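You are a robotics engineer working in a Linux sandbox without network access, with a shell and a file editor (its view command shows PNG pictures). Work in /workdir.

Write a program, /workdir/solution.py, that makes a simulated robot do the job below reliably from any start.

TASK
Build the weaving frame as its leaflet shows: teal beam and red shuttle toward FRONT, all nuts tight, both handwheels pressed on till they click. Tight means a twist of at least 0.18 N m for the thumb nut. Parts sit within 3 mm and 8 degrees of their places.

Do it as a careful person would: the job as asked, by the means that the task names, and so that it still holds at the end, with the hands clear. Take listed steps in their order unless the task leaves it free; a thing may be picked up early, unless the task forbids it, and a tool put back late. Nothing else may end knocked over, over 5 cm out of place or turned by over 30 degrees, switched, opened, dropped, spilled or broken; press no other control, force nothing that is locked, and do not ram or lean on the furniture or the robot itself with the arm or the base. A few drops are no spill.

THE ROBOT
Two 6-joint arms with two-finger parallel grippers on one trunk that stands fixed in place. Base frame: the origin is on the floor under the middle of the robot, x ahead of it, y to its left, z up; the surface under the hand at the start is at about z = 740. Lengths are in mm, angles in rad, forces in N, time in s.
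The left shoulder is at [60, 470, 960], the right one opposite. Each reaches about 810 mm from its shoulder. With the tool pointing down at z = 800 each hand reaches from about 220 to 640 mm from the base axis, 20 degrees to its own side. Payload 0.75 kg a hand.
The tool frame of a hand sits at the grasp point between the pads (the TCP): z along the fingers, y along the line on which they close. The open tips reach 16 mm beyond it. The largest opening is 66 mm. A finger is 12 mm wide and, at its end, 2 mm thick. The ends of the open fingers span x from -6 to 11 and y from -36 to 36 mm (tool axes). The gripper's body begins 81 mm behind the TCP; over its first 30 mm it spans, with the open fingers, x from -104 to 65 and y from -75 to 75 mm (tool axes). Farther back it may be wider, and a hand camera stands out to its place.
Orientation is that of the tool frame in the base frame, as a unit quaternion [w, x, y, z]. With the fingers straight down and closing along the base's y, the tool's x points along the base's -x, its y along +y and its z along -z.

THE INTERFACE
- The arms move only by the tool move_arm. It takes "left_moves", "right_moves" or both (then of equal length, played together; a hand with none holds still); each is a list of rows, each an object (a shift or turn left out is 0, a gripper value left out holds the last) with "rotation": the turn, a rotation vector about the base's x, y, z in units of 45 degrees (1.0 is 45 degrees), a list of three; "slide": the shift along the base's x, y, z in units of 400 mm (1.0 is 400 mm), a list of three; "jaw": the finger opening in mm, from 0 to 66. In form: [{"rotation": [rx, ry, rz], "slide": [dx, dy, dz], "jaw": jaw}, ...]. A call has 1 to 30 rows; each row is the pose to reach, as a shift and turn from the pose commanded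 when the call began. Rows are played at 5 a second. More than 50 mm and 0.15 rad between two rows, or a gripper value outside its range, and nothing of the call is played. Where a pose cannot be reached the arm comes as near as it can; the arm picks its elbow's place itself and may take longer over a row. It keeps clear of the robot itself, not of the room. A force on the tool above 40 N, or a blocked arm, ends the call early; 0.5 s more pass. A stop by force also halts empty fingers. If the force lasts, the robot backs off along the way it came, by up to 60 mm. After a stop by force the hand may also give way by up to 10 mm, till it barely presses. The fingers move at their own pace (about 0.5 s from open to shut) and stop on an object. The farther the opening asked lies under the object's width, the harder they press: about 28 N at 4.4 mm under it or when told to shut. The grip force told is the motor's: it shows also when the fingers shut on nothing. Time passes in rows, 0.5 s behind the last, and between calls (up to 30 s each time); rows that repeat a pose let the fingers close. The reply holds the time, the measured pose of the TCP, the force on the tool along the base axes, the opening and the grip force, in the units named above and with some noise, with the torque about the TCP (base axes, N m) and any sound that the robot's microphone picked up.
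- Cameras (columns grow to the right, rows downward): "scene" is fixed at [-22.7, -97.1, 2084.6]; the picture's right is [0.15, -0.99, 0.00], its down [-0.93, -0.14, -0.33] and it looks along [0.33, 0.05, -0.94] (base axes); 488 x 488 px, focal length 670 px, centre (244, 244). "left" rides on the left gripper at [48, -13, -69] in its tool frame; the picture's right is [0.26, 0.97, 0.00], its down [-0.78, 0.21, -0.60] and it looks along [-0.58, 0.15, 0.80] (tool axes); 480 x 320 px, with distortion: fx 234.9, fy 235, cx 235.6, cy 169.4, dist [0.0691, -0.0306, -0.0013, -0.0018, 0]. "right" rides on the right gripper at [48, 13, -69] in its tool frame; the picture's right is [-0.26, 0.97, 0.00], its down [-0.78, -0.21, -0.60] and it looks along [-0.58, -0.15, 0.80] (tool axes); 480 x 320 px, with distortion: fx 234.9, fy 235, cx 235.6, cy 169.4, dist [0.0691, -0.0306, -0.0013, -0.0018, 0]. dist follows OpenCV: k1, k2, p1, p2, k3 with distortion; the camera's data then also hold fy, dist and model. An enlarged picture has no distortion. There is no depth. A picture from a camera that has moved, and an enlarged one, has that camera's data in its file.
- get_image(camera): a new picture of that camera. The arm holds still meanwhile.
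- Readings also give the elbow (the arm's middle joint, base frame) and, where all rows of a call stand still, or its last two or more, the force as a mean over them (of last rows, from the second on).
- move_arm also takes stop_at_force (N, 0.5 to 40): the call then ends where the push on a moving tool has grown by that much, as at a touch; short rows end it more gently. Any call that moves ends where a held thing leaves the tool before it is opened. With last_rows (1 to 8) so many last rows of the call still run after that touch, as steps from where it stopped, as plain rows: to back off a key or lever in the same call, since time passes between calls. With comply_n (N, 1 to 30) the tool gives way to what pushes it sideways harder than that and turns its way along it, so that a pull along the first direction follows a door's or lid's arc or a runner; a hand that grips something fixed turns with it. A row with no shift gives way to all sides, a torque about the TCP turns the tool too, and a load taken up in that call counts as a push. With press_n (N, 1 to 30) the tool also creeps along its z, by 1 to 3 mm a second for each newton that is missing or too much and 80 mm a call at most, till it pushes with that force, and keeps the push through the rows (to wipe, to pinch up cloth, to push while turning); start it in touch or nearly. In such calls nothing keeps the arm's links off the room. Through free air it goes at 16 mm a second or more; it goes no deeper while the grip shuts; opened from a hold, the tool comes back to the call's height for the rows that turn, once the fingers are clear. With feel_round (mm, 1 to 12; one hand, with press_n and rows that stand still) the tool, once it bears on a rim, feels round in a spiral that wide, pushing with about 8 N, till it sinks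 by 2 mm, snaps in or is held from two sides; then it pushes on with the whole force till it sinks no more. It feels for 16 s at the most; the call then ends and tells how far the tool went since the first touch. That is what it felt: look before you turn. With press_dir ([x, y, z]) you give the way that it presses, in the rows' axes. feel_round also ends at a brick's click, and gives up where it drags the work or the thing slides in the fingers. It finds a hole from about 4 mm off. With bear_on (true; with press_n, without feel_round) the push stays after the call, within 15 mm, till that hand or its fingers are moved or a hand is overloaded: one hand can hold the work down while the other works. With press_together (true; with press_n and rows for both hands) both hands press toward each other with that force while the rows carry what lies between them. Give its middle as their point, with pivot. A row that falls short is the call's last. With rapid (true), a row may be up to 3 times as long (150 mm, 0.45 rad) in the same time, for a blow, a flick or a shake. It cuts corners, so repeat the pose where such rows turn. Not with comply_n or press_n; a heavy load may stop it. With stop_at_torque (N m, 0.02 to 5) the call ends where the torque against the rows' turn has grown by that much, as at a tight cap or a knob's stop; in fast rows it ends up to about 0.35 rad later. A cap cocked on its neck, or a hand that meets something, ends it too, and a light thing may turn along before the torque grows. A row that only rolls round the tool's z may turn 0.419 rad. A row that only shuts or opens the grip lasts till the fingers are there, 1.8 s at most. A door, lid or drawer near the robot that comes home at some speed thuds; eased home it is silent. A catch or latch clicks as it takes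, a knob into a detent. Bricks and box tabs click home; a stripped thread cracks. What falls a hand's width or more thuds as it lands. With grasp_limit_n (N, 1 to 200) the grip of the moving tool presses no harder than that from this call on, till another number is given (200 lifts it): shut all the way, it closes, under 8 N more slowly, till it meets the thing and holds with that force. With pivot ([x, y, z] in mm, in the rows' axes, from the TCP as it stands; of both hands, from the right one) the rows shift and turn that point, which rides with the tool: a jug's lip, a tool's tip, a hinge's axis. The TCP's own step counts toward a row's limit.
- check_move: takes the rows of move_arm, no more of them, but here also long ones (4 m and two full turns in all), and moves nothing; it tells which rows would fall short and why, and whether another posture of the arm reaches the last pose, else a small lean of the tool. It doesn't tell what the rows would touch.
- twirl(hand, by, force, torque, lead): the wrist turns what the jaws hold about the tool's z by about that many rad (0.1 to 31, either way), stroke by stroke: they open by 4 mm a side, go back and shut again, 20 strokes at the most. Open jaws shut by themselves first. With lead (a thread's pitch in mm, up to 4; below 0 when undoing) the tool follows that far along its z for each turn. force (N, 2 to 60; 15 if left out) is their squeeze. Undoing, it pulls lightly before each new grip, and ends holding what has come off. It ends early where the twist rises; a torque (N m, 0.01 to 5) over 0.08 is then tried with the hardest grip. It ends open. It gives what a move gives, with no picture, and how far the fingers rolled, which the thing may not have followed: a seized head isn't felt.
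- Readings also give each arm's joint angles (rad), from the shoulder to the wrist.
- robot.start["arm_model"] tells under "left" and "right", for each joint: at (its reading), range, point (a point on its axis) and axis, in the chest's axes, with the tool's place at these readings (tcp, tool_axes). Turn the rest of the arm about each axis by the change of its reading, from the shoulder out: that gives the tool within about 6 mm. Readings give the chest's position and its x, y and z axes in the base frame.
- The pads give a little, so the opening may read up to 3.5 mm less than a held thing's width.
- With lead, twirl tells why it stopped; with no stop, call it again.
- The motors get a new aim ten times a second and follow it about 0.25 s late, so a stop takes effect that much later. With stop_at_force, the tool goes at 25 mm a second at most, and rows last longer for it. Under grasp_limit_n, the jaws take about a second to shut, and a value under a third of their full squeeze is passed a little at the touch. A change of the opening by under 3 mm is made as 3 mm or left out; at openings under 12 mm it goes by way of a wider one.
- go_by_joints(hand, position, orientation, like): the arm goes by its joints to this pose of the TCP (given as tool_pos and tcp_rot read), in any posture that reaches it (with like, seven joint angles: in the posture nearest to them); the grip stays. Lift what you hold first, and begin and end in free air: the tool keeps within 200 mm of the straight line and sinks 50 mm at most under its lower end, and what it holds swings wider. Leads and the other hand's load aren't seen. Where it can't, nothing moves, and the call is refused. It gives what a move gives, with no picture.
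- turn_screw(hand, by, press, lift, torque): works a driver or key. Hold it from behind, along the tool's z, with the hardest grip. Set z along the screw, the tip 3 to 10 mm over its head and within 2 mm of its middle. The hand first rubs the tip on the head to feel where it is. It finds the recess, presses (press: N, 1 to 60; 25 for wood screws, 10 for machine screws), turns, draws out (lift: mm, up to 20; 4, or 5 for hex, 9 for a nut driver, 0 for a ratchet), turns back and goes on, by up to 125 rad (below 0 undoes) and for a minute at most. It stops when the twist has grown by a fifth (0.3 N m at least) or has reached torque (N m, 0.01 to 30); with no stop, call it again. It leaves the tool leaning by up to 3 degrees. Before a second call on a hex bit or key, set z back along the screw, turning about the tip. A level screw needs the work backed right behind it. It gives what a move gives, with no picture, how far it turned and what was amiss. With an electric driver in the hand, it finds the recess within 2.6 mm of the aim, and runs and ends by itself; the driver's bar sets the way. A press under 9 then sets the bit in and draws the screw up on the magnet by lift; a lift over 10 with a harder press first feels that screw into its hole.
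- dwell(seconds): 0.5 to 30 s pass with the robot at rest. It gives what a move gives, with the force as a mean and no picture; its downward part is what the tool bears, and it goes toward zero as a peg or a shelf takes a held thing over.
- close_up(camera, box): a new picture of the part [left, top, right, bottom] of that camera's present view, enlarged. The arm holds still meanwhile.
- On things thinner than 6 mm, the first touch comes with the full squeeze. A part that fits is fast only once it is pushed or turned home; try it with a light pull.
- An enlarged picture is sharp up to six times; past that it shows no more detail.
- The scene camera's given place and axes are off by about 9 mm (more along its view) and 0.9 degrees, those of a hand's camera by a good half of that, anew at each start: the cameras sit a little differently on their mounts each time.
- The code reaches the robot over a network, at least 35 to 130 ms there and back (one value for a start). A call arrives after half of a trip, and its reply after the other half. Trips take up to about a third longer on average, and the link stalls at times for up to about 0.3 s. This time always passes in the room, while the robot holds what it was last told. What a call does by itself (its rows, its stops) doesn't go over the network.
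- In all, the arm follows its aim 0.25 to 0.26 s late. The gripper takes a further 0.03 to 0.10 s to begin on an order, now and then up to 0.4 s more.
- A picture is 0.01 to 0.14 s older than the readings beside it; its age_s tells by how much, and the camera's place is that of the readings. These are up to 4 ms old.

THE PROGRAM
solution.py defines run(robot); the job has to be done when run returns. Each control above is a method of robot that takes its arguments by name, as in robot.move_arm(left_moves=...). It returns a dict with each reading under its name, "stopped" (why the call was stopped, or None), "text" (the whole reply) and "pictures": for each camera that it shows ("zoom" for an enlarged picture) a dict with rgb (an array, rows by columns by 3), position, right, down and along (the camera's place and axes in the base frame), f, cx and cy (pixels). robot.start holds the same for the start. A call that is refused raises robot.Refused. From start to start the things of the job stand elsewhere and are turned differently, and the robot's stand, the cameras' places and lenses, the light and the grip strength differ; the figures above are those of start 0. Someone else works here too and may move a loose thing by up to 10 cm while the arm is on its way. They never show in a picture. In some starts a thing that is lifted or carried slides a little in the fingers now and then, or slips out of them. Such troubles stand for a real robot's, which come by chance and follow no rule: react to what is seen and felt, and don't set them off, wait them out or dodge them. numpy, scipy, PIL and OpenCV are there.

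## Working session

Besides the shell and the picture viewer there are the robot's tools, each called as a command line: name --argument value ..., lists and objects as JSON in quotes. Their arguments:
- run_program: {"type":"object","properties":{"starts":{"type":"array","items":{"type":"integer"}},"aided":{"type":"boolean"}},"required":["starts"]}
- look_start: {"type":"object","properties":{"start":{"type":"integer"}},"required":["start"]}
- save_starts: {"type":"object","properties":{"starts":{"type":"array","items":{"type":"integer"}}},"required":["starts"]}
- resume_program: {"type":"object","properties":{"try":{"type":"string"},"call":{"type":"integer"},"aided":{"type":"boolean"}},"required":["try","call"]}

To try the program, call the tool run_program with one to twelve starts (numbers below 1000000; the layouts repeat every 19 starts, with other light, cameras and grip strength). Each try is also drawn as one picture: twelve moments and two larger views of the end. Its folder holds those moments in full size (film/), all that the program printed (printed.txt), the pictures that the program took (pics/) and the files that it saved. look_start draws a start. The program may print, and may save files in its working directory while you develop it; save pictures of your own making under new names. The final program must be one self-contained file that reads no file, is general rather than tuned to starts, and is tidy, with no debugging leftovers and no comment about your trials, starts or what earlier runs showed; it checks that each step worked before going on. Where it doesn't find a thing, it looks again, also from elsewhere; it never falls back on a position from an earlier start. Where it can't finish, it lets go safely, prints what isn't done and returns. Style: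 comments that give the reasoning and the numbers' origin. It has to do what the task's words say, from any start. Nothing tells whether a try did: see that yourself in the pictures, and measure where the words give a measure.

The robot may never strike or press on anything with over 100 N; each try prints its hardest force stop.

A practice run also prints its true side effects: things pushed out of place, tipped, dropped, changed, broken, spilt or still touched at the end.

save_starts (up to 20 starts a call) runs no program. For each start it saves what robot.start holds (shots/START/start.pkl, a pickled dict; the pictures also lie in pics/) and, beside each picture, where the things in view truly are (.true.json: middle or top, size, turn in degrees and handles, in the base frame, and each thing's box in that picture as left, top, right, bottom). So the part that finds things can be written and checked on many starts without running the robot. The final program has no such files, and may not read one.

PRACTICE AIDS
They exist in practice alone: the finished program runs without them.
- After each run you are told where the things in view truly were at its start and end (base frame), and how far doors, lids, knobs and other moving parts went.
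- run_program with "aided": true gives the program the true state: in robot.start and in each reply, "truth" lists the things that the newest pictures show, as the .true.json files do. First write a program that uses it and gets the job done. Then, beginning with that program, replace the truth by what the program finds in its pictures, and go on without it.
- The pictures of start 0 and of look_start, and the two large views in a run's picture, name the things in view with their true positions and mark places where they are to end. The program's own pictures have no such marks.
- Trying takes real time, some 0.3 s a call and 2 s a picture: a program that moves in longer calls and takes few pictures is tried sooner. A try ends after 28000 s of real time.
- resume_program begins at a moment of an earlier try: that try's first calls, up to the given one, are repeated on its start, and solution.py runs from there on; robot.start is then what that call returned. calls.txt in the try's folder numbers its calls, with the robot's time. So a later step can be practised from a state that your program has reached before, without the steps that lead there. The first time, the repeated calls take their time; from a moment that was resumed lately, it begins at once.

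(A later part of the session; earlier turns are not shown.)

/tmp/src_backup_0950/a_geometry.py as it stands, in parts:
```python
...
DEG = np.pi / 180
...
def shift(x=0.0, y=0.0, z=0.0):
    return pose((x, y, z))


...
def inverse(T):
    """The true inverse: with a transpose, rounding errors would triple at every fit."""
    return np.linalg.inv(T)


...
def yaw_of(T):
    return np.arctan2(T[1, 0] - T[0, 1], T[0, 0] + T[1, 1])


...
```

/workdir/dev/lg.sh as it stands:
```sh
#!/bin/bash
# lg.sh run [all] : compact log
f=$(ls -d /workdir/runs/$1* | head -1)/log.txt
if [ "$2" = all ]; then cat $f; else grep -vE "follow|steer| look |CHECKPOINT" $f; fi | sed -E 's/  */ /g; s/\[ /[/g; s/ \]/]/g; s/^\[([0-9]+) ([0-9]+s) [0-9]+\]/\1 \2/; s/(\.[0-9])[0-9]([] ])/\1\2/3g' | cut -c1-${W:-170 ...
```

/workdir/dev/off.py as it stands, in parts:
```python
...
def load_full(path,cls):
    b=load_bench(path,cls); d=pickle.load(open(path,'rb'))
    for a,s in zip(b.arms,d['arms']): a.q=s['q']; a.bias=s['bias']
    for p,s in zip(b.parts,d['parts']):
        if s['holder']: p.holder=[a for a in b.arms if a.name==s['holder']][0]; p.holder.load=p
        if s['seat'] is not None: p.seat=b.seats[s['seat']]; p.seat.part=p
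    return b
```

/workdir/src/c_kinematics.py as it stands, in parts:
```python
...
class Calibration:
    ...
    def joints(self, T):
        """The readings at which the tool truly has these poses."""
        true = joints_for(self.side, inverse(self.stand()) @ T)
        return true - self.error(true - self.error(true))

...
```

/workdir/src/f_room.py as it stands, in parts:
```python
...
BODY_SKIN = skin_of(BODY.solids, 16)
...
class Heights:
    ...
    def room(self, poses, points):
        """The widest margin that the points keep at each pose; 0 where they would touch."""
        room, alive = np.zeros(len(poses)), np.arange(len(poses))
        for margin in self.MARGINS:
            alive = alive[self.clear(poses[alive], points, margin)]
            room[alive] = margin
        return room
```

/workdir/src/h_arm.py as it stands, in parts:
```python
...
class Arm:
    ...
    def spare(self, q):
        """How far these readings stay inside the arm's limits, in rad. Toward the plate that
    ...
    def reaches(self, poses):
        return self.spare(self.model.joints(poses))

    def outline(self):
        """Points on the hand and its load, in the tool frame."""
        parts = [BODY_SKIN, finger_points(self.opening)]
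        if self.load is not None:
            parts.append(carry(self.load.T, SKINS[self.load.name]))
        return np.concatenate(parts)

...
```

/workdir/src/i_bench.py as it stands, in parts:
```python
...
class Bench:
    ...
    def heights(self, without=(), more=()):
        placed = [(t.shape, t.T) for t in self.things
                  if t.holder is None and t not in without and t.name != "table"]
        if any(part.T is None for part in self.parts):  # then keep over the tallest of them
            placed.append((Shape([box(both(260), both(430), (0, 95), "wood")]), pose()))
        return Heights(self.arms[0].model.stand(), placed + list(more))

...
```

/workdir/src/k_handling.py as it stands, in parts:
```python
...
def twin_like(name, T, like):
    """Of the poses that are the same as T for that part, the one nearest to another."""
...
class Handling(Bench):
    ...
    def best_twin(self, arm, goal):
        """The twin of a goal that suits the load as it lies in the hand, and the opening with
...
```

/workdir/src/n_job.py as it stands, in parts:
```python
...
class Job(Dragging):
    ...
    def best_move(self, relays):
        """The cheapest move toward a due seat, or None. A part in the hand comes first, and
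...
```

```bash
cd /workdir; cat src/j_grasps.py src/k_handling.py | cut -c1-170 | tail -c +29001; cat src/l_fastening.py
```

```text
oad over it. Returns whether the frame showed."""
        views = [arm.other.look()] if watched else []
        views.append(arm.look())
        shows = [self.measure_frame(view) for view in views]
        if watched and all(shows):
            # The cameras differ by half a millimetre; the frame brings them to agree.
            seen = fit(self.frame, views[:1], self.things, doubt_of(0.7, 0.3, 0.04, 0.3), (3.0, 1.5))
            views[0].T = self.base.T @ inverse(seen[0][0]) @ views[0].T
        self.measure_load(arm, views, enough=0.38)  # against the frame, wood shows poorly
        return any(shows)

    def hover(self, arm, goal, height):
        """Takes the load straight up to a height over its goal, and only then squares it."""
        part = arm.load
        tool = shift(z=height) @ goal @ inverse(part.T)
        low = carry(part.world, part.shape.corners)[:, 2].min() - carry(goal, part.shape.corners)[:, 2].min()
        if low < height:
            arm.line(shift(z=height + 5 - low) @ arm.tool, pace=10)
        arm.line(shift(z=5) @ tool, tool, pace=12)
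        if size_of(gap(arm.tool, tool))[0] > 8 and arm.home_in(shift(z=3) @ tool, 4) > 8:
            raise Trouble(f"the {arm.name} arm does not get the {part.name} over its place")

    def insert(self, move):
        """Lowers the load into its seat, with a look after each place where it can catch.
        Returns the opening with which to let go, and the arm that has the better view."""
        arm, part, seat = move.arm, move.part, move.seat
        catches, floor = CATCHES[part.name], LET_GO.get(part.name, 0)
        goal, opening = self.best_twin(arm, self.base.T @ seat.last_held)
        place = shift(z=-floor) @ inverse(self.base.T) @ goal
        over = shift(z=catches[0] + 20) @ place @ inverse(part.T)
        self.travel(arm, arm.model.joints(self.base.T @ over))
        watched, stalled, failures = False, False, 0
        for peck in range(24):
            if not watched and (failures == 3 or peck == 0 and part.name in SLATS):
                watched = self.watch(arm, self.base.T @ place)
            # The hand and its load may hide nearly all of the frame.
            shows = self.measure_both(arm, watched)
            if not shows and peck == 0:
                self.find_frame(arm)
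                self.travel(arm, arm.model.joints(self.base.T @ over))
                watched = watched and self.watch(arm, self.base.T @ place)
                shows = self.measure_both(arm, watched)
            if not shows and watched:
                raise Trouble("the frame is not where it was", self.base)
            goal = twin_like(part.name, self.base.T @ place, part.world)
            height = part.world[2, 3] - goal[2, 3]
            # Once it is past all catches, only an end that has stayed up matters.
            weights = (0.4, 0.4, 1) if height < catches[-1] - 3 else 1
            tilted = apart(part.shape, part.world, shift(z=height) @ goal, weights) > 3
            log('  peck', peck, 'height', height, tilted, gap(part.world, goal) * [1, 1, 1, 1e3, 1e3, 1e3])  #DEV
            if height < floor + 1.5 and not tilted:
                return opening, arm.other if watched else arm
            failures += stalled or tilted and peck > 0
            if failures > 10:
                break
            # What the cameras cannot tell is found by trying a little to the side.
            goal = nudge(goal, self.rng.normal(0, 0.12 * min(failures, 5), 6) * (1, 1, 0, 0, 0, 0.008))
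            tool = goal @ inverse(part.T)
            if not bearable(arm, np.array([shift(z=floor) @ tool]), self.heights())[0]:
                raise Trouble(f"the {part.name} has turned too far in the fingers")
            if peck == 0 or tilted:
                height = catches[0] + 7
                self.hover(arm, goal, height)
            elif stalled:
                arm.steer(shift(z=height + 5) @ tool, part.T[:3, 3], rise=True)
            depth = max([catch - 4.5 for catch in catches if catch < height + 2.5], default=0)
            if depth == 0 and height > floor + 10:
                arm.line(shift(z=floor + 4) @ tool, pace=8)
            depth = depth if depth > floor + 3 else floor
            stalled = self.lower(arm, goal, np.zeros(3), depth, 2.0) > depth + 1.5
        raise Trouble(f"the {part.name} does not go in", part)

    def sits(self, part, seat, views):
        """Whether these views show a part in a seat."""
        part.T = goal = twin_like(part.name, self.base.T @ seat.T, part.T)
        shows = self.measure([part], views, doubt_at_rest(part, 1.2) + doubt_of(0, 1.3, 0, 0))
        log('  SEATED?', part.name, shows, apart(part.shape, part.T, goal), gap(goal, part.T) * [1, 1, 1, 1e3, 1e3, 1e3])  #DEV
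        if not (shows and apart(part.shape, part.T, goal) < 4):
            return False
        part.T = goal
        return True

    def confirm(self, arm, part, seat):
        """Looks whether a part that was let go sits in its seat: from where an arm is, if one
        is given, and from elsewhere if need be."""
        for heading in (None,) * (arm is not None) + (60, -60, 0):
            view = arm.look() if heading is None else self.look_at(part.middle, 150, heading)
            if view is not None:
                self.measure_frame(view)
                if self.sits(part, seat, [view]):
                    return None if part.seat else self.put_in(part, seat)
        self.unseat(part)
        raise Trouble(f"the {part.name} does not sit in its place", part)

# ======================================================================================
# Tightening the nuts and pressing the wheels on.
# ======================================================================================

STROKE = 2.7  # the last joint rolls so far to either side
PITCH = 1.0  # a nut was seen to sink 0.86 mm in a stroke of 5.4 rad
# N m beyond the joints' friction: a third over the 0.18 asked for. The fingers slip over the
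# nut's flats at about 0.45, which bounds the twist.
TIGHT = 0.24
# Where a hand can hold the frame down against a push on the rear wheel, in the base's frame,
# and at what cost; from the far side's top there is less leverage against tipping.
HOLD_DOWN = [((30, 15, BOARD), 0.0), ((30, 35, BOARD), 0.1), ((15.5, STUD_Y, SIDE_TOP), 0.5)]
LEANING = np.array([spin(EZ, azimuth * DEG) @ spin(EY, lean * DEG) @ spin(EZ, roll * DEG) @ DOWN
                    for lean in (0, 15, 30, 45, 55) for roll in range(0, 360, 30)
                    for azimuth in range(0, 360, 20 if lean else 360)])
SHUT_HAND = np.r_[BODY_SKIN, finger_points(0)]


def touches(arm, spots, way, within, heights, alone=True):
    """The cheapest pose with the shut fingertips 8 mm short of one of these (point, cost)
    spots, pointing within so many degrees of the way to press. Returns cost and pose."""
    turns = LEANING[LEANING[:, :3, 2] @ way > np.cos(within * DEG)] @ pose(-PINCH - 3 * EZ)
    tools = np.concatenate([pose(point - 8 * way) @ turns for point, _ in spots])
    cost = strain(arm, tools) + np.repeat([price for _, price in spots], len(turns))
    able = np.isfinite(cost)
    able[able] = heights.clear(tools[able], SHUT_HAND, 3.5) & heights.clear(tools[able], BODY_SKIN, 12.0)
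    if not alone:
        # The other hand has yet to come 25 mm nearer.
        apart = np.minimum(*[arm.off_other(backed_off(tools[able], off), SHUT_HAND) for off in (0, HOVER)])
        apart = np.minimum(apart, arm.off_other_arm(arm.model.joints(tools[able])) - 75)
        cost[able] += np.where(apart > 35, np.clip(1 - apart / 80, 0, 1), np.inf)
    cost[~able] = np.inf
    return cost.min(), tools[cost.argmin()]


def clicked(arm):
    """Whether the last thing heard was a wheel going home, not one coming off."""
    return arm.heard[-1:] in (["snap"], ["click"])


class Fastening(Handling):
    def stroke(self, arm):
        """Turns the nut that is between the fingers. Returns whether the twist ended it."""
        at = inverse(NUT_TWIRL)[:3, 3]
        aims, start = [], arm.q
        for angle in np.linspace(0, STROKE - arm.rolled, int((STROKE - arm.rolled) / 0.14) + 2)[1:]:
            # The nut is 3 mm off the last joint's axis; the wrist leans to make up for that.
            q = start - arm.side * angle * np.eye(6)[5]
            tools = arm.model.tool(np.r_[[start, q], q + 1e-5 * np.eye(6)[3:5]])
            spots = (tools @ pose(at))[:, :2, 3]
            q[3:5] += np.linalg.solve((spots[2:] - spots[1]).T / 1e-5, spots[0] - spots[1])
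            aims.append(arm.aim + q - start)
        return "torque" in (arm.play(aims, stop_at_torque=TIGHT)["stopped"] or "")

    def start_nut(self, arm, seat):
        """The first stroke, with the nut still in the hand."""
        nut = arm.load
        if arm.tool[2, 2] < -np.cos(4 * DEG):
            self.stroke(arm)
        self.release(arm, 40)
        self.put_in(nut, seat)

    def tighten(self, seat):
        """Runs a nut down its stud, stroke by stroke, and tightens it."""
        nut = seat.part
        tools = nut.T @ GRASPS["nut"].twins @ NUT_TWIRL
        arm = min(self.arms, key=lambda arm: np.linalg.norm(arm.tool[:3, 3] - tools[0, :3, 3])
                  + 1e3 * (arm.reaches(tools).max() < 0))
        if np.linalg.norm(arm.tool[:3, 3] - tools[0, :3, 3]) > 12:
            tool = tools[strain(arm, tools).argmin()]
            self.travel(arm, arm.model.joints(backed_off(tool, HOVER)), 40)
            self.measure_frame(arm.look())
            self.reach_for(arm, nut, inverse(nut.T) @ tool)
        for _ in range(16):
            arm.roll(-STROKE - arm.rolled)
            height = self.nut_height(arm, seat)
            goal = twin_like("nut", nut.T, arm.tool @ inverse(NUT_TWIRL)) @ NUT_TWIRL
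            if size_of(gap(arm.tool, goal))[1] > 2.5:
                arm.line(shift(z=1.5) @ goal, pace=8)
            for _ in range(5):
                miss = carry(goal, PINCH) - carry(arm.tool, PINCH)
                if np.linalg.norm(miss * (1, 1, 0.5)) < 1:
                    break
                arm.steer(goal, PINCH, rise=miss[2] > 2)
            arm.grip(0)
            if abs(arm.opening - 25) > 3:
                raise Trouble(f"the fingers shut to {arm.opening} mm on the nut", nut)
            tight = self.stroke(arm)
            log('  stroke', height, arm.rolled, tight, arm.torque[2], arm.force, arm.opening)  #DEV
            arm.grip(40)
            nut.T = shift(z=-np.clip(height, 0, PITCH * STROKE / np.pi)) @ nut.T
            if tight and self.nut_height(arm, seat) < 1.5:
                nut.T, seat.done = self.base.T @ seat.T, True
                return self.let_go(arm, 40)
        raise Trouble("a nut does not come tight", nut)

    def nut_height(self, arm, seat):
        """Measures how far a nut stands above its seat."""
        view, nut = arm.look(), seat.part
        self.measure_frame(view)
        shows = self.measure([nut], [view], doubt_of(1, 1.5, 0.3, 0.3), 4)
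        off = (inverse(self.base.T @ seat.T) @ nut.T)[:3, 3]
        if not shows or np.linalg.norm(off[:2]) > 5:
            raise Trouble("a nut is not on its stud", nut)
        nut.T = pose(nut.T[:3, 3])
        return off[2]

    def hold_spots(self, seat):
        return [(carry(self.base.T, np.array(point) * (np.sign(seat.T[0, 3]), 1, 1)), cost)
                for point, cost in HOLD_DOWN]

    def hindrance(self, arm, seat):
        """What a seat costs an arm beyond its own reach: for a wheel, the other hand's help."""
        if seat.name != "wheel":
            return 0.0
        return touches(arm.other, self.hold_spots(seat), -EZ, 35, self.heights())[0]

    def bring_tips(self, arm, spots, way, within):
        cost, tool = touches(arm, spots, way, within, self.heights(), alone=False)
        if not np.isfinite(cost):
            raise Trouble(f"the {arm.name} hand has no room to press")
        arm.grip(0)
        self.travel(arm, arm.model.joints(backed_off(tool, HOVER)), alone=False)
        return tool

    def hold_down(self, arm, seat):
        """The frame slides at 9 N and a wheel takes up to 25, so one hand bears down on it."""
        tool = self.bring_tips(arm, self.hold_spots(seat), -EZ, 35)
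        arm.line(tool, shift(z=-5) @ tool, pace=10)
        self.bear_down(arm)

    def bear_down(self, arm):
        arm.press(unit(-EZ - 0.15 * self.base.T[:3, 1]), 25, bear_on=True)
        log('  holding', arm.force)  #DEV

    def lift_off(self, arm):
        """Ends a hand's bearing down."""
        arm.relax()
        arm.home_in(shift(z=HOVER + 15) @ arm.tool, 6)

    def shove(self, arm, goal):
        """Pushes the wheel toward the frame, harder each time, till it clicks. The soft arm,
        pushed one way, strains sideways and tilts by 3 mrad for each newton, which jams the
        wheel; so the hand gives way, turns against the tilt, and rocks a little."""
        way, time = self.base.T[:3, 1], np.arange(1, 16)[:, None] / 15
        ramp, rocking = np.minimum(2.5 * time, 1), 0.04 * np.sin(4 * np.pi * time) * arm.tool[:3, 1]
        last, turned = 5, np.zeros(3)
        for force in (12, 18, 23, 27, 27):
            if clicked(arm):
                break
            more = gap(arm.tool, goal)[3:] + 0.003 * (force - last) * np.cross(arm.tool[:3, 2], way)
            last, turned = force, turned + more
            stopped = arm.press(way, force, ramp * more + rocking, comply_n=4)["stopped"]
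            log('  shoved', force, arm.heard, arm.force, arm.torque, gap(goal, arm.tool) * [1, 1, 1, 1e3, 1e3, 1e3])  #DEV
            if stopped:  # an overload also ends the other hand's bearing down
                return self.bear_down(arm.other)
        # It ends with a light push, since a pull of 5 N may take the wheel off again.
        arm.press(way, 4, -ramp * turned)

    def push_on(self, move):
        """Pushes the wheel that is in the hand on its stub."""
        arm, wheel, seat = move.arm, move.part, move.seat
        goal, opening = self.best_twin(arm, self.base.T @ seat.T)

        def tool_at(short):
            place = twin_like("wheel", self.base.T @ shift(y=-short) @ seat.T, goal)
            return place @ inverse(wheel.T)

        def off():
            return (inverse(self.base.T @ seat.T) @ wheel.world)[:3, 3]

        # The stub meets the bore 12.5 mm short of the wheel's seat.
        if not self.at_seat(wheel, seat):
            self.travel(arm, arm.model.joints(tool_at(24)))
        self.hold_down(arm.other, seat)
        for _ in range(5):
            arm.home_in(pose(self.base.T[:3, 1] * (-22 - off()[1])) @ arm.tool, 4)
            view, arm.heard = arm.look(), []
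            self.measure_load(arm, [view])
            self.measure_frame(view)
            arm.home_in(tool_at(17), 2, 3)
            for _ in range(5):
                if np.linalg.norm(off()[::2]) < 0.8:
                    break
                arm.steer(tool_at(-off()[1]), wheel.T[:3, 3], rise=True)
            arm.press(self.base.T[:3, 1], 5)
            log('  touched', off(), arm.force)  #DEV
            if off()[1] < -9 and np.linalg.norm(off()[::2]) < 5:  # it stands on the stub's rim
                arm.press(self.base.T[:3, 1], 12, feel_round=3)
                log('  felt', off(), arm.force)  #DEV
            if off()[1] > -8 and np.linalg.norm(off()[::2]) < 5:
                self.shove(arm, tool_at(0))
            log('  pushed', arm.heard, off(), arm.force)  #DEV
            if clicked(arm):
                break
        else:
            raise Trouble("the wheel does not click on its stub")
        self.let_go(arm, opening + 6)
        if clicked(arm):
            self.put_in(wheel, seat)
        self.lift_off(arm.other)
        if not seat.done:
            raise Trouble("the wheel came off again", wheel)
        self.confirm(arm, wheel, seat)
```

```bash
cd /workdir; for s in 47 48 56; do echo == $s; W=170 dev/lg.sh 049_start$s all | grep -n -m1 -B14 "no free way" | cut -c1-190; done; cat dev/diag.py dev/off.py
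```

```text
== 47
1218-948 1391s MOVE wheel right 4.59 to [66. -89.] lean [0. 0.26 -0.9]
1219-949 1398s follow right 29 [-1.18 0.07 -1.3 5.1 0.8 3.2] [0.9 0.3 1.8]
1220-950 1398s #159 look right True [0.4 0.3 0.3 -1.8 2.2 0.7] 3
1221-950 1398s measure wheel 1 tries 5 0.65 [0.09 0.3 0.4 45.3 0.0 19.8]
1222-950 1398s odd 0.0
1223-951 1400s follow right 5 [-0.13 -1.11 -0.5 1.4 -0.2 1.8] [0.2 1.2 0.6]
1224-951 1400s steer [-0.14 -1.09 -4.5 1.4 -0.2 1.8] [-4.3 -5.2 -1. 5.7 -2.4 -6.] [0.2 1.2 0.6]
1225-952 1401s steer [-0.39 -0.75 -4.8 0.6 1.0 2.8] [-3.5 -4.8 -3.7 -2.4 4.7 0.5] [0.8 0.3 1.4]
1226-953 1401s steer [0.88 0.69 -1. 7.8 -5.2 1.1] [-3.2 -6.5 -4.1 -2.6 0.5 -0.3] [-0.4 0.2 0.6]
1227-954 1402s reached [-0.39 0.62 -0.5]
1228-955 1403s gripped 38.1 39.8
1229-956 1405s follow right 5 [0.81 -0.45 0.2 -4.3 -1.6 -8.4] [-0.4 -0.2 -2.8]
1230-957 1405s #160 look right True [0.2 -0. 0.3 -1.7 0.3 0.4] 2
1231-957 1405s measure wheel 1 tries 0 0.82 [0.25 -0.9 -0.4 -33.1 -0.6 -2.7]
1232:957 1405s TROUBLE no free way for the right arm
== 48
1233-966 1485s follow right 50 [-0.18 -1.08 0.7 0.5 -2. -10.8] [-0.1 1.2 1.9]
1234-967 1485s #165 look right True [0.6 -0.1 -0.1 -0.9 2.7 1.2] 2
1235-967 1485s measure wheel 1 tries 4 0.67 [-0.19 0.1 0.4 26.7 0.0 11.1]
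1236-967 1485s odd 0.0
1237-968 1487s follow right 5 [-1.49 0.91 -2.2 -1.5 7.2 6.9] [-0.3 0.8 1.1]
1238-968 1487s steer [-1.96 0.88 -6.2 -1.5 7.2 6.9] [-1.7 -4.3 -1. 6.9 -2.4 -6.] [-0.3 0.8 1.1]
1239-969 1488s steer [0.21 0.08 -5.7 -8.3 0.9 -1.3] [-1.8 -1.1 -5.6 -2.3 -1.0 6.0] [0.9 0.6 2.4]
1240-970 1488s steer [1.46 1.47 -0.7 -0.1 -8.5 3.7] [-1.7 -4.6 -5.6 5.8 -6.1 -6.8] [-0.2 -0.8 0.7]
1241-971 1489s steer [2.04 0.67 0.3 -4.4 -9.8 0.8] [-1.9 -6.0 -6.2 4.1 -11.3 -6.9] [-1.1 -1.2 1.0]
1242-972 1490s reached [0.25 0.29 0.8]
1243-973 1491s gripped 38.5 39.8
1244-974 1492s follow right 5 [-0.03 -1.3 -0.22 -6.5 0.8 -6.7] [0.8 -0.0 -3.2]
1245-975 1492s #166 look right True [0.4 -0.1 -0.3 -0.6 3. 0.8] 2
1246-975 1492s measure wheel 1 tries 0 0.83 [0.22 -0.5 -0.2 -21.1 -0.1 -11.8]
1247:975 1492s TROUBLE no free way for the right arm
== 56
1606-1245 1794s felt [-1.45 -8.21 -0.0] [-0.9 -1.9 4.5]
1607-1245 1794s pushed [] [-1.45 -8.21 -0.0] [-0.9 -1.9 4.5]
1608-1245 1794s TROUBLE the wheel does not click on its stub
1609-1245 1794s CHECKPOINT 1245
1610-1247 1797s follow right 5 [3.46 1.87 4.5 5.5 -7.9 -2.9] [0.7 -1.5 -2.7]
1611-1248 1798s follow right 5 [-1.83 -1.73 -2.9 -8.1 9.0 0.2] [-0.2 0.7 -2.4]
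1612-1263 1817s follow right 34 [1.68 1.02 0.5 5.7 8.5 3.2] [2.2 0.8 0.1]
1613-1264 1819s follow left 6 [-0.09 -0.61 10.5 -16.9 -6.6 -2.2] [2.5 -6.6 0.1]
1614-1265 1819s #202 look left True [-1.1 -0.4 -0.1 0.1 -0.1 -2.9] 8
1615-1265 1819s frame 0.85 [-1.75 -6. 0.1 0.7 3.9 -37.5]
1616-1265 1819s measure base 13 tries 0 0.85 [0.03 -0.0 0.0 0.2 0.4 -0.2]
1617-1265 1819s CHECKPOINT 1265
1618-1265 1819s MOVE wheel right 4.46 to [66. -89.] lean [0. 0.5 -0.87]
1619-1266 1824s follow left 18 [0.18 1.91 -3.8 5.4 -13.1 0.2] [1.4 -2.3 1.1]
1620:1266 1824s TROUBLE no free way for the right arm
# top view of a bench and why make_way fails
from off import *
import core
def topview(b,extra=(),sc=1.0):
    W,H=int(900*sc),int(620*sc); im=np.full((H,W,3),235,np.uint8)
    px=lambda p:np.rint(np.c_[(450-p[...,1].ravel())*sc,(240-p[...,0].ravel())*sc]).astype(np.int32)
    col={'mat':(200,160,120),'base':(90,130,170),'side':(120,190,230),'cap':(40,70,130),'nut':(0,190,240),'wheel':(30,30,30),'teal beam':(160,160,0),'cream beam':(210,240,250),'heddle':(140,200,220),'shuttle':(60,60,220),'shed stick':(40,60,100)}
    for t in sorted(b.things,key=lambda t:(t.name!='mat',t.name!='base',t.world[2,3])):
        if t.name=='table': continue
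        for k,s in enumerate(t.shape.solids):
            c=cv2.convexHull(px(carry(t.world,s.corners))); cv2.fillConvexPoly(im,c,col[t.name] if t.name!='mat' or k==0 else (150,200,220)); cv2.polylines(im,[c],True,(0,0,0),1)
    for a in b.arms: cv2.circle(im,tuple(px(a.shoulder[None])[0].tolist()),int(585*sc),(0,0,255),1)
    x0=b.arms[0].model.stand()[0,3]+152; cv2.line(im,(0,int((240-x0)*sc)),(W,int((240-x0)*sc)),(0,0,0),2)
    for T in extra: cv2.polylines(im,[px(carry(T,spatial(FOOTPRINT)))],True,(0,140,0),1)
    return im
def why(b,n=400):
    pl=DragPlanner(b,()); st=pl.stands(30); r=collections.Counter()
    for s in st[:n]:
        bl=[p for k,p in enumerate(pl.movable) if s.blockers&2<<k]
        if not s.legs: r['nolegs']+=1; continue
        h=b.heights(b.frame+b.aboard+bl); g=[pl.grip_for(l,h) for l in s.legs]
        if None in g: r['grip']+=1; continue
        if not b.serves_at(s,bl): r['serves']+=1; continue
        if bl and b.clearing_move(bl[0],[pl.track(l) for l in s.legs]) is None: r['clear '+bl[0].name]+=1; continue
        r['ok']+=1
    print(len(st),dict(r)); return pl,st
from core import *
class FakeRobot:
    start={}
def load_bench(path,cls=None,dxy=(0,0)):
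    d=pickle.load(open(path,'rb')); cls=cls or Bench
    r=FakeRobot(); r.start={'pictures':{'scene':None}}
    for n in ('left','right'):
        r.start.update({n+'_joint angles':list(np.insert(REST,2,0)),n+'_tcp_rot':[0,0,1,0],n+'_tool_pos':[0,0,0],n+'_width':66,n+'_ft_force':[0,0,0],n+'_wrist_torque':[0,0,0]})
    import core; old=core.find_mat; core.find_mat=lambda *a:pose((480,0,749)); b=cls(r); core.find_mat=old
    for a,s in zip(b.arms,d['arms']):
        a.model.__dict__.update(s['model']); a.model.first_stand=shift(-dxy[0],-dxy[1])@a.model.first_stand; a.q=REST.copy(); a.assume(0)
    for p,s in zip(b.parts,d['parts']): p.T=s['T']
    return b
STATES={0:'021_start0/state/44',7:'021_start7/state/44',13:'021_start13/state/44',8:'012_start8/state/44',1:'023_start20/state/44',2:'023_start21/state/44',3:'023_start22/state/44',4:'023_start23/state/46',5:'023_start24/state/44',6:'023_start25/state/44',9:'023_start28/state/44',10:'023_start29/state/46'}
def layout(k,cls=None):
    fake={15:(5,(0,50)),18:(13,(-100,0)),12:(2,(0,50)),17:(10,(-50,0)),16:(3,(-50,50))}
    k,d=fake.get(k,(k,(0,0)))
    return load_bench(f'/workdir/runs/{STATES[k]}.pkl',cls,d)
def load_full(path,cls):
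    b=load_bench(path,cls); d=pickle.load(open(path,'rb'))
    for a,s in zip(b.arms,d['arms']): a.q=s['q']; a.bias=s['bias']
    for p,s in zip(b.parts,d['parts']):
        if s['holder']: p.holder=[a for a in b.arms if a.name==s['holder']][0]; p.holder.load=p
        if s['seat'] is not None: p.seat=b.seats[s['seat']]; p.seat.part=p
    return b
```

```bash
cd /workdir; cat dev/core.py | head -30; cat src/f_room.py; cat src/b_things.py; for s in 47 48 56; do ls runs/049_start$s/state | sort -n | tail -14 | tr '\n' ' '; echo; done
```

```text
import sys,os,pickle,time,json,glob
sys.path.insert(0,'/workdir/dev')
for f in sorted(glob.glob('/workdir/src/*.py')): exec(compile(open(f).read(),f,'exec'))
np.set_printoptions(suppress=True,linewidth=200)
def log(*a,view=None): print(*[round(float(x),2) if isinstance(x,(float,np.floating)) else np.round(x,2) if isinstance(x,np.ndarray) else x for x in a])
from show import sheet
campose=camera_pose; VERBOSE=False
def load_view(path):
    d=pickle.load(open(path,'rb')); d['rgb']=cv2.imdecode(d['rgb'],1) if d['rgb'].ndim<3 else d['rgb']; v=View(dict(rgb=d['rgb'],f=d['f'],cx=d['centre'][0]+.5,cy=d['centre'][1]+.5),d['T'],d['tint'])
    v.riders=[(Thing(n,fingers_shape(w) if n=='fingers' else BODY if n=='body' else SHAPES[n],T),T) for n,T,w in d['riders']]; v.things=[Thing(n,SHAPES[n],T) for n,T in d.get('things',[])]; return v
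def overlay(view,things,sc=2,only=None,gain=1):
    im=cv2.resize(np.clip(view.rgb*gain,0,255).astype(np.uint8),None,fx=sc,fy=sc,interpolation=cv2.INTER_CUBIC)
    st=view.stage(things)
    for t,_ in st:
        if only and t.name not in only or t.name in('table','body'): continue
        e=Edges(view,st,t,1.5,spacing=4./sc)
        if not e.count: continue
        off,w=e.nearest(np.zeros(e.count),1.3)
        for (u,v),ww in zip(view.project(e.points),w):
            cv2.circle(im,(int(round(((u+.5)*sc-.5)*16)),int(round(((v+.5)*sc-.5)*16))),12,(0,255,0) if ww>.25 else (255,0,255),-1,cv2.LINE_AA,4)
    return im

# ======================================================================================
# Keeping clear: a height map of all that stands about, and points that outline a hand.
# ======================================================================================

def skin(solid, spacing):
    """Points all over a convex solid's edges and on lines between its corners."""
    corners = solid.corners
    pairs = solid.ends if len(corners) > 12 else itertools.combinations(corners, 2)
    points = np.concatenate([np.linspace(a, b, 2 + int(np.linalg.norm(b - a) / spacing))
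                             for a, b in pairs])
    points = points[(points @ solid.normals.T - solid.offsets).max(1) > -0.5]
    _, first = np.unique(np.rint(points / (0.6 * spacing)), axis=0, return_index=True)
    return np.r_[corners, points[first]] if len(corners) <= 12 else points[first]


def skin_of(solids, spacing):
    return np.concatenate([skin(solid, spacing) for solid in solids])


# The gripper behind the fingers: rail and motor, an idle camera on a bracket, the camera in
# use (13 mm to either side) and the wrist, in the tool frame.
BODY = Shape([box(both(32), both(75), (-112, -81), "finger"),
              box(both(32), both(40), (-205, -112), "finger"),
              box((-116, -32), both(24), (-145, -95), "finger"),
              box((32, 67), both(32), (-95, -66), "finger")])
BODY_SKIN = skin_of(BODY.solids, 16)
FINGER_SKIN = np.r_[skin(Solid(FINGER, "finger"), 5), skin(Solid(KNUCKLE, "finger"), 10),
                    skin(box(both(20), (4, 30), (-81, -56), "finger"), 14)]
SKINS = {name: skin_of([s for s in shape.solids if s.material != MATERIALS.index("hole")], 8)
         for name, shape in SHAPES.items() if name not in ("mat", "table")}


def finger_points(*openings):
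    return np.concatenate([(FINGER_SKIN + (0, opening / 2, 0)) * (1, side, 1)
                           for opening in openings for side in (-1, 1)])


LEAFLET, PLATE_FRONT = 205.0, 182.0  # x on the mat, and ahead of the robot with 30 mm to spare
CUPBOARD = (-60.0, -470.0)  # the near corner of its tall part, with 30 mm to spare


class Heights:
    """The highest point of anything over each 1.5 mm cell, spread by a few margins."""

    CELL, LOW, SIZE = 1.5, np.array([-330.0, -540.0]), (500, 800)
    MARGINS = (0.8, 2.0, 3.5, 6.0, 12.0)

    def __init__(self, stand, placed):
        """stand: the robot's pose. placed: (shape, pose) pairs."""
        x, y = np.meshgrid(*[low + np.arange(n) * self.CELL
                             for low, n in zip(self.LOW, self.SIZE)], indexing="ij")
        # The leaflet leans back from 30 mm behind the mat; a cloth lies off its left end.
        self.top = np.where(np.abs(y) < 235, np.clip(1.35 * (x - LEAFLET), TABLE_Z, 260), TABLE_Z)
        self.top = np.maximum(self.top, np.clip(y - 430, TABLE_Z, 45)).astype(np.float32)
        # A cupboard stands by the table's right end, and the arms' plate before its front.
        self.top[y < CUPBOARD[1]] = 60
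        ahead = (x - stand[0, 3]) * stand[0, 0] + (y - stand[1, 3]) * stand[1, 0]
        self.top[(y < CUPBOARD[1]) & (x > CUPBOARD[0]) & (ahead > 335)] = 2000
        self.top[ahead < PLATE_FRONT] = 82
        for shape, T in placed:
            for solid in shape.solids:
                self._add(carry(T, solid.corners))
        self.spread = {}

    def _add(self, corners):
        cells = (corners[:, 1::-1] - self.LOW[::-1]) / self.CELL
        low = np.maximum(np.floor(cells.min(0)).astype(int) - 1, 0)
        high = np.maximum(np.ceil(cells.max(0)).astype(int) + 2, 0)
        patch = self.top[low[1]:high[1], low[0]:high[0]]
        if patch.size:
            mask = np.zeros(patch.shape, np.uint8)
            hull = cv2.convexHull(np.rint((cells - low) * 16).astype(np.int32))
            cv2.fillConvexPoly(mask, hull, 1, cv2.LINE_8, 4)
            np.maximum(patch, corners[:, 2].max(), out=patch, where=mask > 0)

    def ceiling(self, margin):
        if margin not in self.spread:
            size = 2 * int(margin / self.CELL) + 1
            disc = cv2.getStructuringElement(cv2.MORPH_ELLIPSE, (size, size))
            self.spread[margin] = cv2.dilate(self.top, disc) + margin / 2
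        return self.spread[margin]

    def under(self, points, margin):
        cells = np.rint((points[..., :2] - self.LOW) / self.CELL).astype(int)
        return self.ceiling(margin)[cells[..., 0].clip(0, self.SIZE[0] - 1),
                                    cells[..., 1].clip(0, self.SIZE[1] - 1)]

    def clear(self, poses, points, margin):
        """Whether the points, riding with each of these poses, stay that far off."""
        clear = np.ones(len(poses), bool)
        # Every fifth point weeds out most poses at a fifth of the cost.
        for some in (points[::5], points):
            T = poses[clear]
            moved = some @ T[:, :3, :3].swapaxes(1, 2) + T[:, None, :3, 3]
            clear[clear] = (moved[..., 2] >= self.under(moved, margin)).all(1)
        return clear

    def room(self, poses, points):
        """The widest margin that the points keep at each pose; 0 where they would touch."""
        room, alive = np.zeros(len(poses)), np.arange(len(poses))
        for margin in self.MARGINS:
            alive = alive[self.clear(poses[alive], points, margin)]
            room[alive] = margin
        return room

# The kit's sizes were measured in close pictures. The mat's frame has its origin in the
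# middle of the mat's top, with x away from the robot; the base's x points away from FRONT.
TABLE_Z, MAT_HALF, GRID_HALF = -9.0, np.array([169.0, 359.2]), np.array([160, 350])
BOARD, SIDE_HEIGHT, CAP_HEIGHT, NUT_HEIGHT, STUD_TOP = 16.0, 45.0, 12.0, 17.0, 82.0
STUD_X, STUD_Y = 95.0, 70.0
BEAM_X, STICK_X = 66.0, 30.0
SLOTS = [(0.0, 4.5, 17.0), (STICK_X, 3.5, 33.0), (BEAM_X, 6.5, 25.0)]  # x, half width, floor


def base_shape():
    def ring(inset, z):
        return [(a * (115 - inset), b * (86 - inset), z)
                for a, b in ((-1, -1), (1, -1), (1, 1), (-1, 1))]

    solids = [Solid([ring(0, 0), ring(0, BOARD - 1.2), ring(0.3, BOARD - 0.5), ring(1, BOARD)],
                    "board"), box((-108.8, -95), both(25), (BOARD, BOARD + 0.1), "label")]
    for x, y in itertools.product(both(STUD_X), both(STUD_Y)):
        solids += [lathe(2, [(BOARD, 2.9), (69, 2.9)], "mirror", (x, y, 0), 12),
                   lathe(2, [(69, 3), (STUD_TOP - 1, 3), (STUD_TOP, 2.1)], "steel", (x, y, 0), 12)]
    return Shape(solids)


def side_shape():
    limits = sorted([(x * s + w * t, floor if t < 0 else SIDE_HEIGHT)
                     for x, w, floor in SLOTS for s in {1, 1 - 2 * (x > 0)} for t in (-1, 1)])
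    limits = [(-110, SIDE_HEIGHT)] + limits + [(110, 0)]
    solids = [box(both(110), both(10), (0, SLOTS[0][2]), "wood")]
    solids += [box((a, b), both(10), (SLOTS[0][2], top), "wood")
               for (a, top), (b, _) in zip(limits, limits[1:]) if top > SLOTS[0][2]]
    return Shape(solids + [bore(x, SIDE_HEIGHT) for x in both(STUD_X)])


def bore(x, height):
    """A hole shows as a dark disc on both faces."""
    return lathe(2, [(-0.03, 3.6), (height + 0.03, 3.6)], "hole", (x, 0, 0), 12)


def beam_shape(colour):
    return Shape([lathe(1, [(-50, 14.6), (50, 14.6)], colour),
                  lathe(1, [(-59, 14), (59, 14)], "wood"),
                  lathe(1, [(-93.5, 6), (81, 6)], "wood")])


def slat_shape(half, height, drop, material, *more):
    """The heddle and the sticks rest on their ends; the middle hangs between the sides."""
    return Shape([box(both(half), both(80), (0, height), material),
                  box(both(half), both(59), (-drop, 0), material), *more])


def cradle_solids(x, y):
    return [box((x + a, x + b), (y + c, y + d), (0, 12), "wood") for a, b, c, d in (
        (-26, 26, 9, 15), (-26, 26, -15, -9), (20.6, 26, -9, 9), (-26, -20.6, -9, 9))]


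def mat_shape():
    """The mat with the holders that are fixed on it."""
    solids = [box(both(MAT_HALF[0]), both(MAT_HALF[1]), (TABLE_Z, 0), "mat"),
              box((-65, 155), (277, 283), (0, 8), "wood"),
              box((-65, 155), (324, 338), (0, 8), "wood")]
    solids += cradle_solids(-134, -150) + cradle_solids(-134, -220)
    solids += [box((-92, 167), (y - 7, y + 7), (0, 24), "wood") for y in (-177, -315)]
    return Shape(solids)


SHAPES = {
    "base": base_shape(),
    "side": side_shape(),
    "teal beam": beam_shape("teal"),
    "cream beam": beam_shape("cream"),
    "cap": Shape([box((-13, 43), both(10), (0, CAP_HEIGHT), "walnut"),
                  box((23.5, 34.5), both(9), (-6, 0), "tongue"), bore(0, CAP_HEIGHT)]),
    "nut": Shape([lathe(2, [(4, 12.75), (15.8, 12.75)], "mirror"),
                  lathe(2, [(4.1, 11.8), (NUT_HEIGHT, 11.8)], "brass"),
                  lathe(2, [(0, 8), (4, 8)], "mirror", n=12),
                  lathe(2, [(-0.03, 3.2), (1, 3.2)], "hole", n=12)]),
    "wheel": Shape([lathe(1, [(-8, 18.4), (-6.5, 19.75), (6.5, 19.75), (8, 18.4)], "black", n=32),
                    lathe(1, [(0, 6.5), (8.03, 6.5)], "hole"),
                    lathe(1, [(-8.1, 8), (0, 8)], "brass")]),
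    "heddle": slat_shape(4, 76, 6, "wood", box(both(4.02), both(60), (8, 64), "mirror")),
    "shed stick": slat_shape(3, 23.5, 8, "walnut"),
    "shuttle": slat_shape(3, 23.5, 8, "wood", box(both(5.2), both(52.5), (-1, 18), "red")),
    "mat": mat_shape(),
    "table": Shape([box((-205, 420), (-420, 560), (-40, TABLE_Z), "table")]),
}

# The fingers, measured in the hands' own pictures: x along the tip, y outward from the
# gripping face, z along the tool. Their faces toe in by 0.1 rad, so they hold by the tips.
FINGER_TIP = 16.0
FINGER = [[(-1.56, 0, FINGER_TIP), (8.41, 0, FINGER_TIP), (8.41, 1.88, FINGER_TIP),
           (-1.56, 1.88, FINGER_TIP)],
          [(-17.85, 4.55, -30), (17.57, 4.55, -30), (17.57, 22.3, -30), (-17.85, 22.3, -30)]]
KNUCKLE = [FINGER[1], [(-25, 6, -45), (29.5, 6, -45), (29.5, 29, -45), (-25, 29, -45)],
           [(-25, 6, -56), (29.5, 6, -56), (29.5, 29, -56), (-25, 29, -56)]]


def fingers_shape(opening):
    return Shape([Solid((np.array(rings) + (0, opening / 2, 0)) * (1, side, 1), "finger")
                  for rings in (FINGER, KNUCKLE) for side in (-1, 1)])
972.pkl 973.pkl 977.pkl 978.pkl 982.pkl 983.pkl 987.pkl 988.pkl 992.pkl 993.pkl 997.pkl 998.pkl 1002.pkl 1003.pkl 
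1000.pkl 1001.pkl 1005.pkl 1006.pkl 1010.pkl 1011.pkl 1015.pkl 1016.pkl 1020.pkl 1021.pkl 1025.pkl 1026.pkl 1030.pkl 1031.pkl 
1078.pkl 1176.pkl 1182.pkl 1245.pkl 1265.pkl 1266.pkl 1270.pkl 1271.pkl 1275.pkl 1276.pkl 1280.pkl 1281.pkl 1285.pkl 1286.pkl 
```

```bash
cd /workdir/dev; cat > t60.py <<'E'
from off import *
import off
def full(path):
    b=load_full(path,Job); d=pickle.load(open(path,'rb'))
    for p,s in zip(b.parts,d['parts']):
        for k,v in s.items():
            if k not in('holder','seat'): setattr(p,k,v)
    for s,f in zip(b.seats,d['done']): s.done=f
    for s,f in zip(b.seats,d['tried']): s.tried=f
    b.surveyed=True
    for a in b.arms: a.opening=38 if a.load else 66
    return b
if __name__=='__main__':
  for run,c in (('47',973),('48',1001),('56',1266)):
    b=full(f'/workdir/runs/049_start{run}/state/{c}.pkl')
    m=b.best_move(False); arm=m.arm; wheel=m.part; seat=m.seat
    goal,op=b.best_twin(arm,b.base.T@seat.T)
    place=twin_like('wheel',b.base.T@shift(y=-24)@seat.T,goal); T=place@inverse(wheel.T)
    q=arm.model.joints(T); H=b.heights()
    print(run,b.base.T[:3,3],yaw_of(b.base.T)/DEG,'q',q,'spare',arm.spare(q),arm.reaches(goal@inverse(wheel.T)),'room',H.room(T[None],arm.outline()),H.room(T[None],BODY_SKIN),arm.q, T[:3,3])
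E
python t60.py
```

```text
47 [-83.28718957   2.1398202   -0.0712404 ] -85.60070664421531 q [ 1.30647088  0.55177336  1.69770319 -0.40375749  0.87029581 -1.60127915] spare -0.014159278196170058 -0.01269416054027109 room [6.] [12.] [ 0.70250389 -0.63251195  2.21403751 -0.00899398  1.55319189  0.70766985] [-198.35454664  -72.68424239   57.25717509]
48 [-70.40056272  25.67414593   0.1689175 ] -72.28220660280391 q [ 1.29677168  0.51232249  1.77575681 -0.35479964  0.65837689 -1.92695219] spare -0.020483823915251376 -0.01996979340326637 room [2.] [12.] [ 0.71579354 -0.62598605  2.20028108 -0.00528463  1.56252231  0.71392949] [-204.52303752   51.41651878   56.07533832]
56 [-49.45226894  -0.52881313   0.0798131 ] -31.092038383193398 q [0.16577272 0.44705232 2.277643   1.17082431 0.95688503 1.54373359] spare 0.37923421112470246 0.461429233733242 room [0.] [12.] [ 0.71383553 -0.63022669  2.20933515 -0.01056856  1.55995023  0.71597579] [ -51.79265371 -141.97679881   53.04246958]
```

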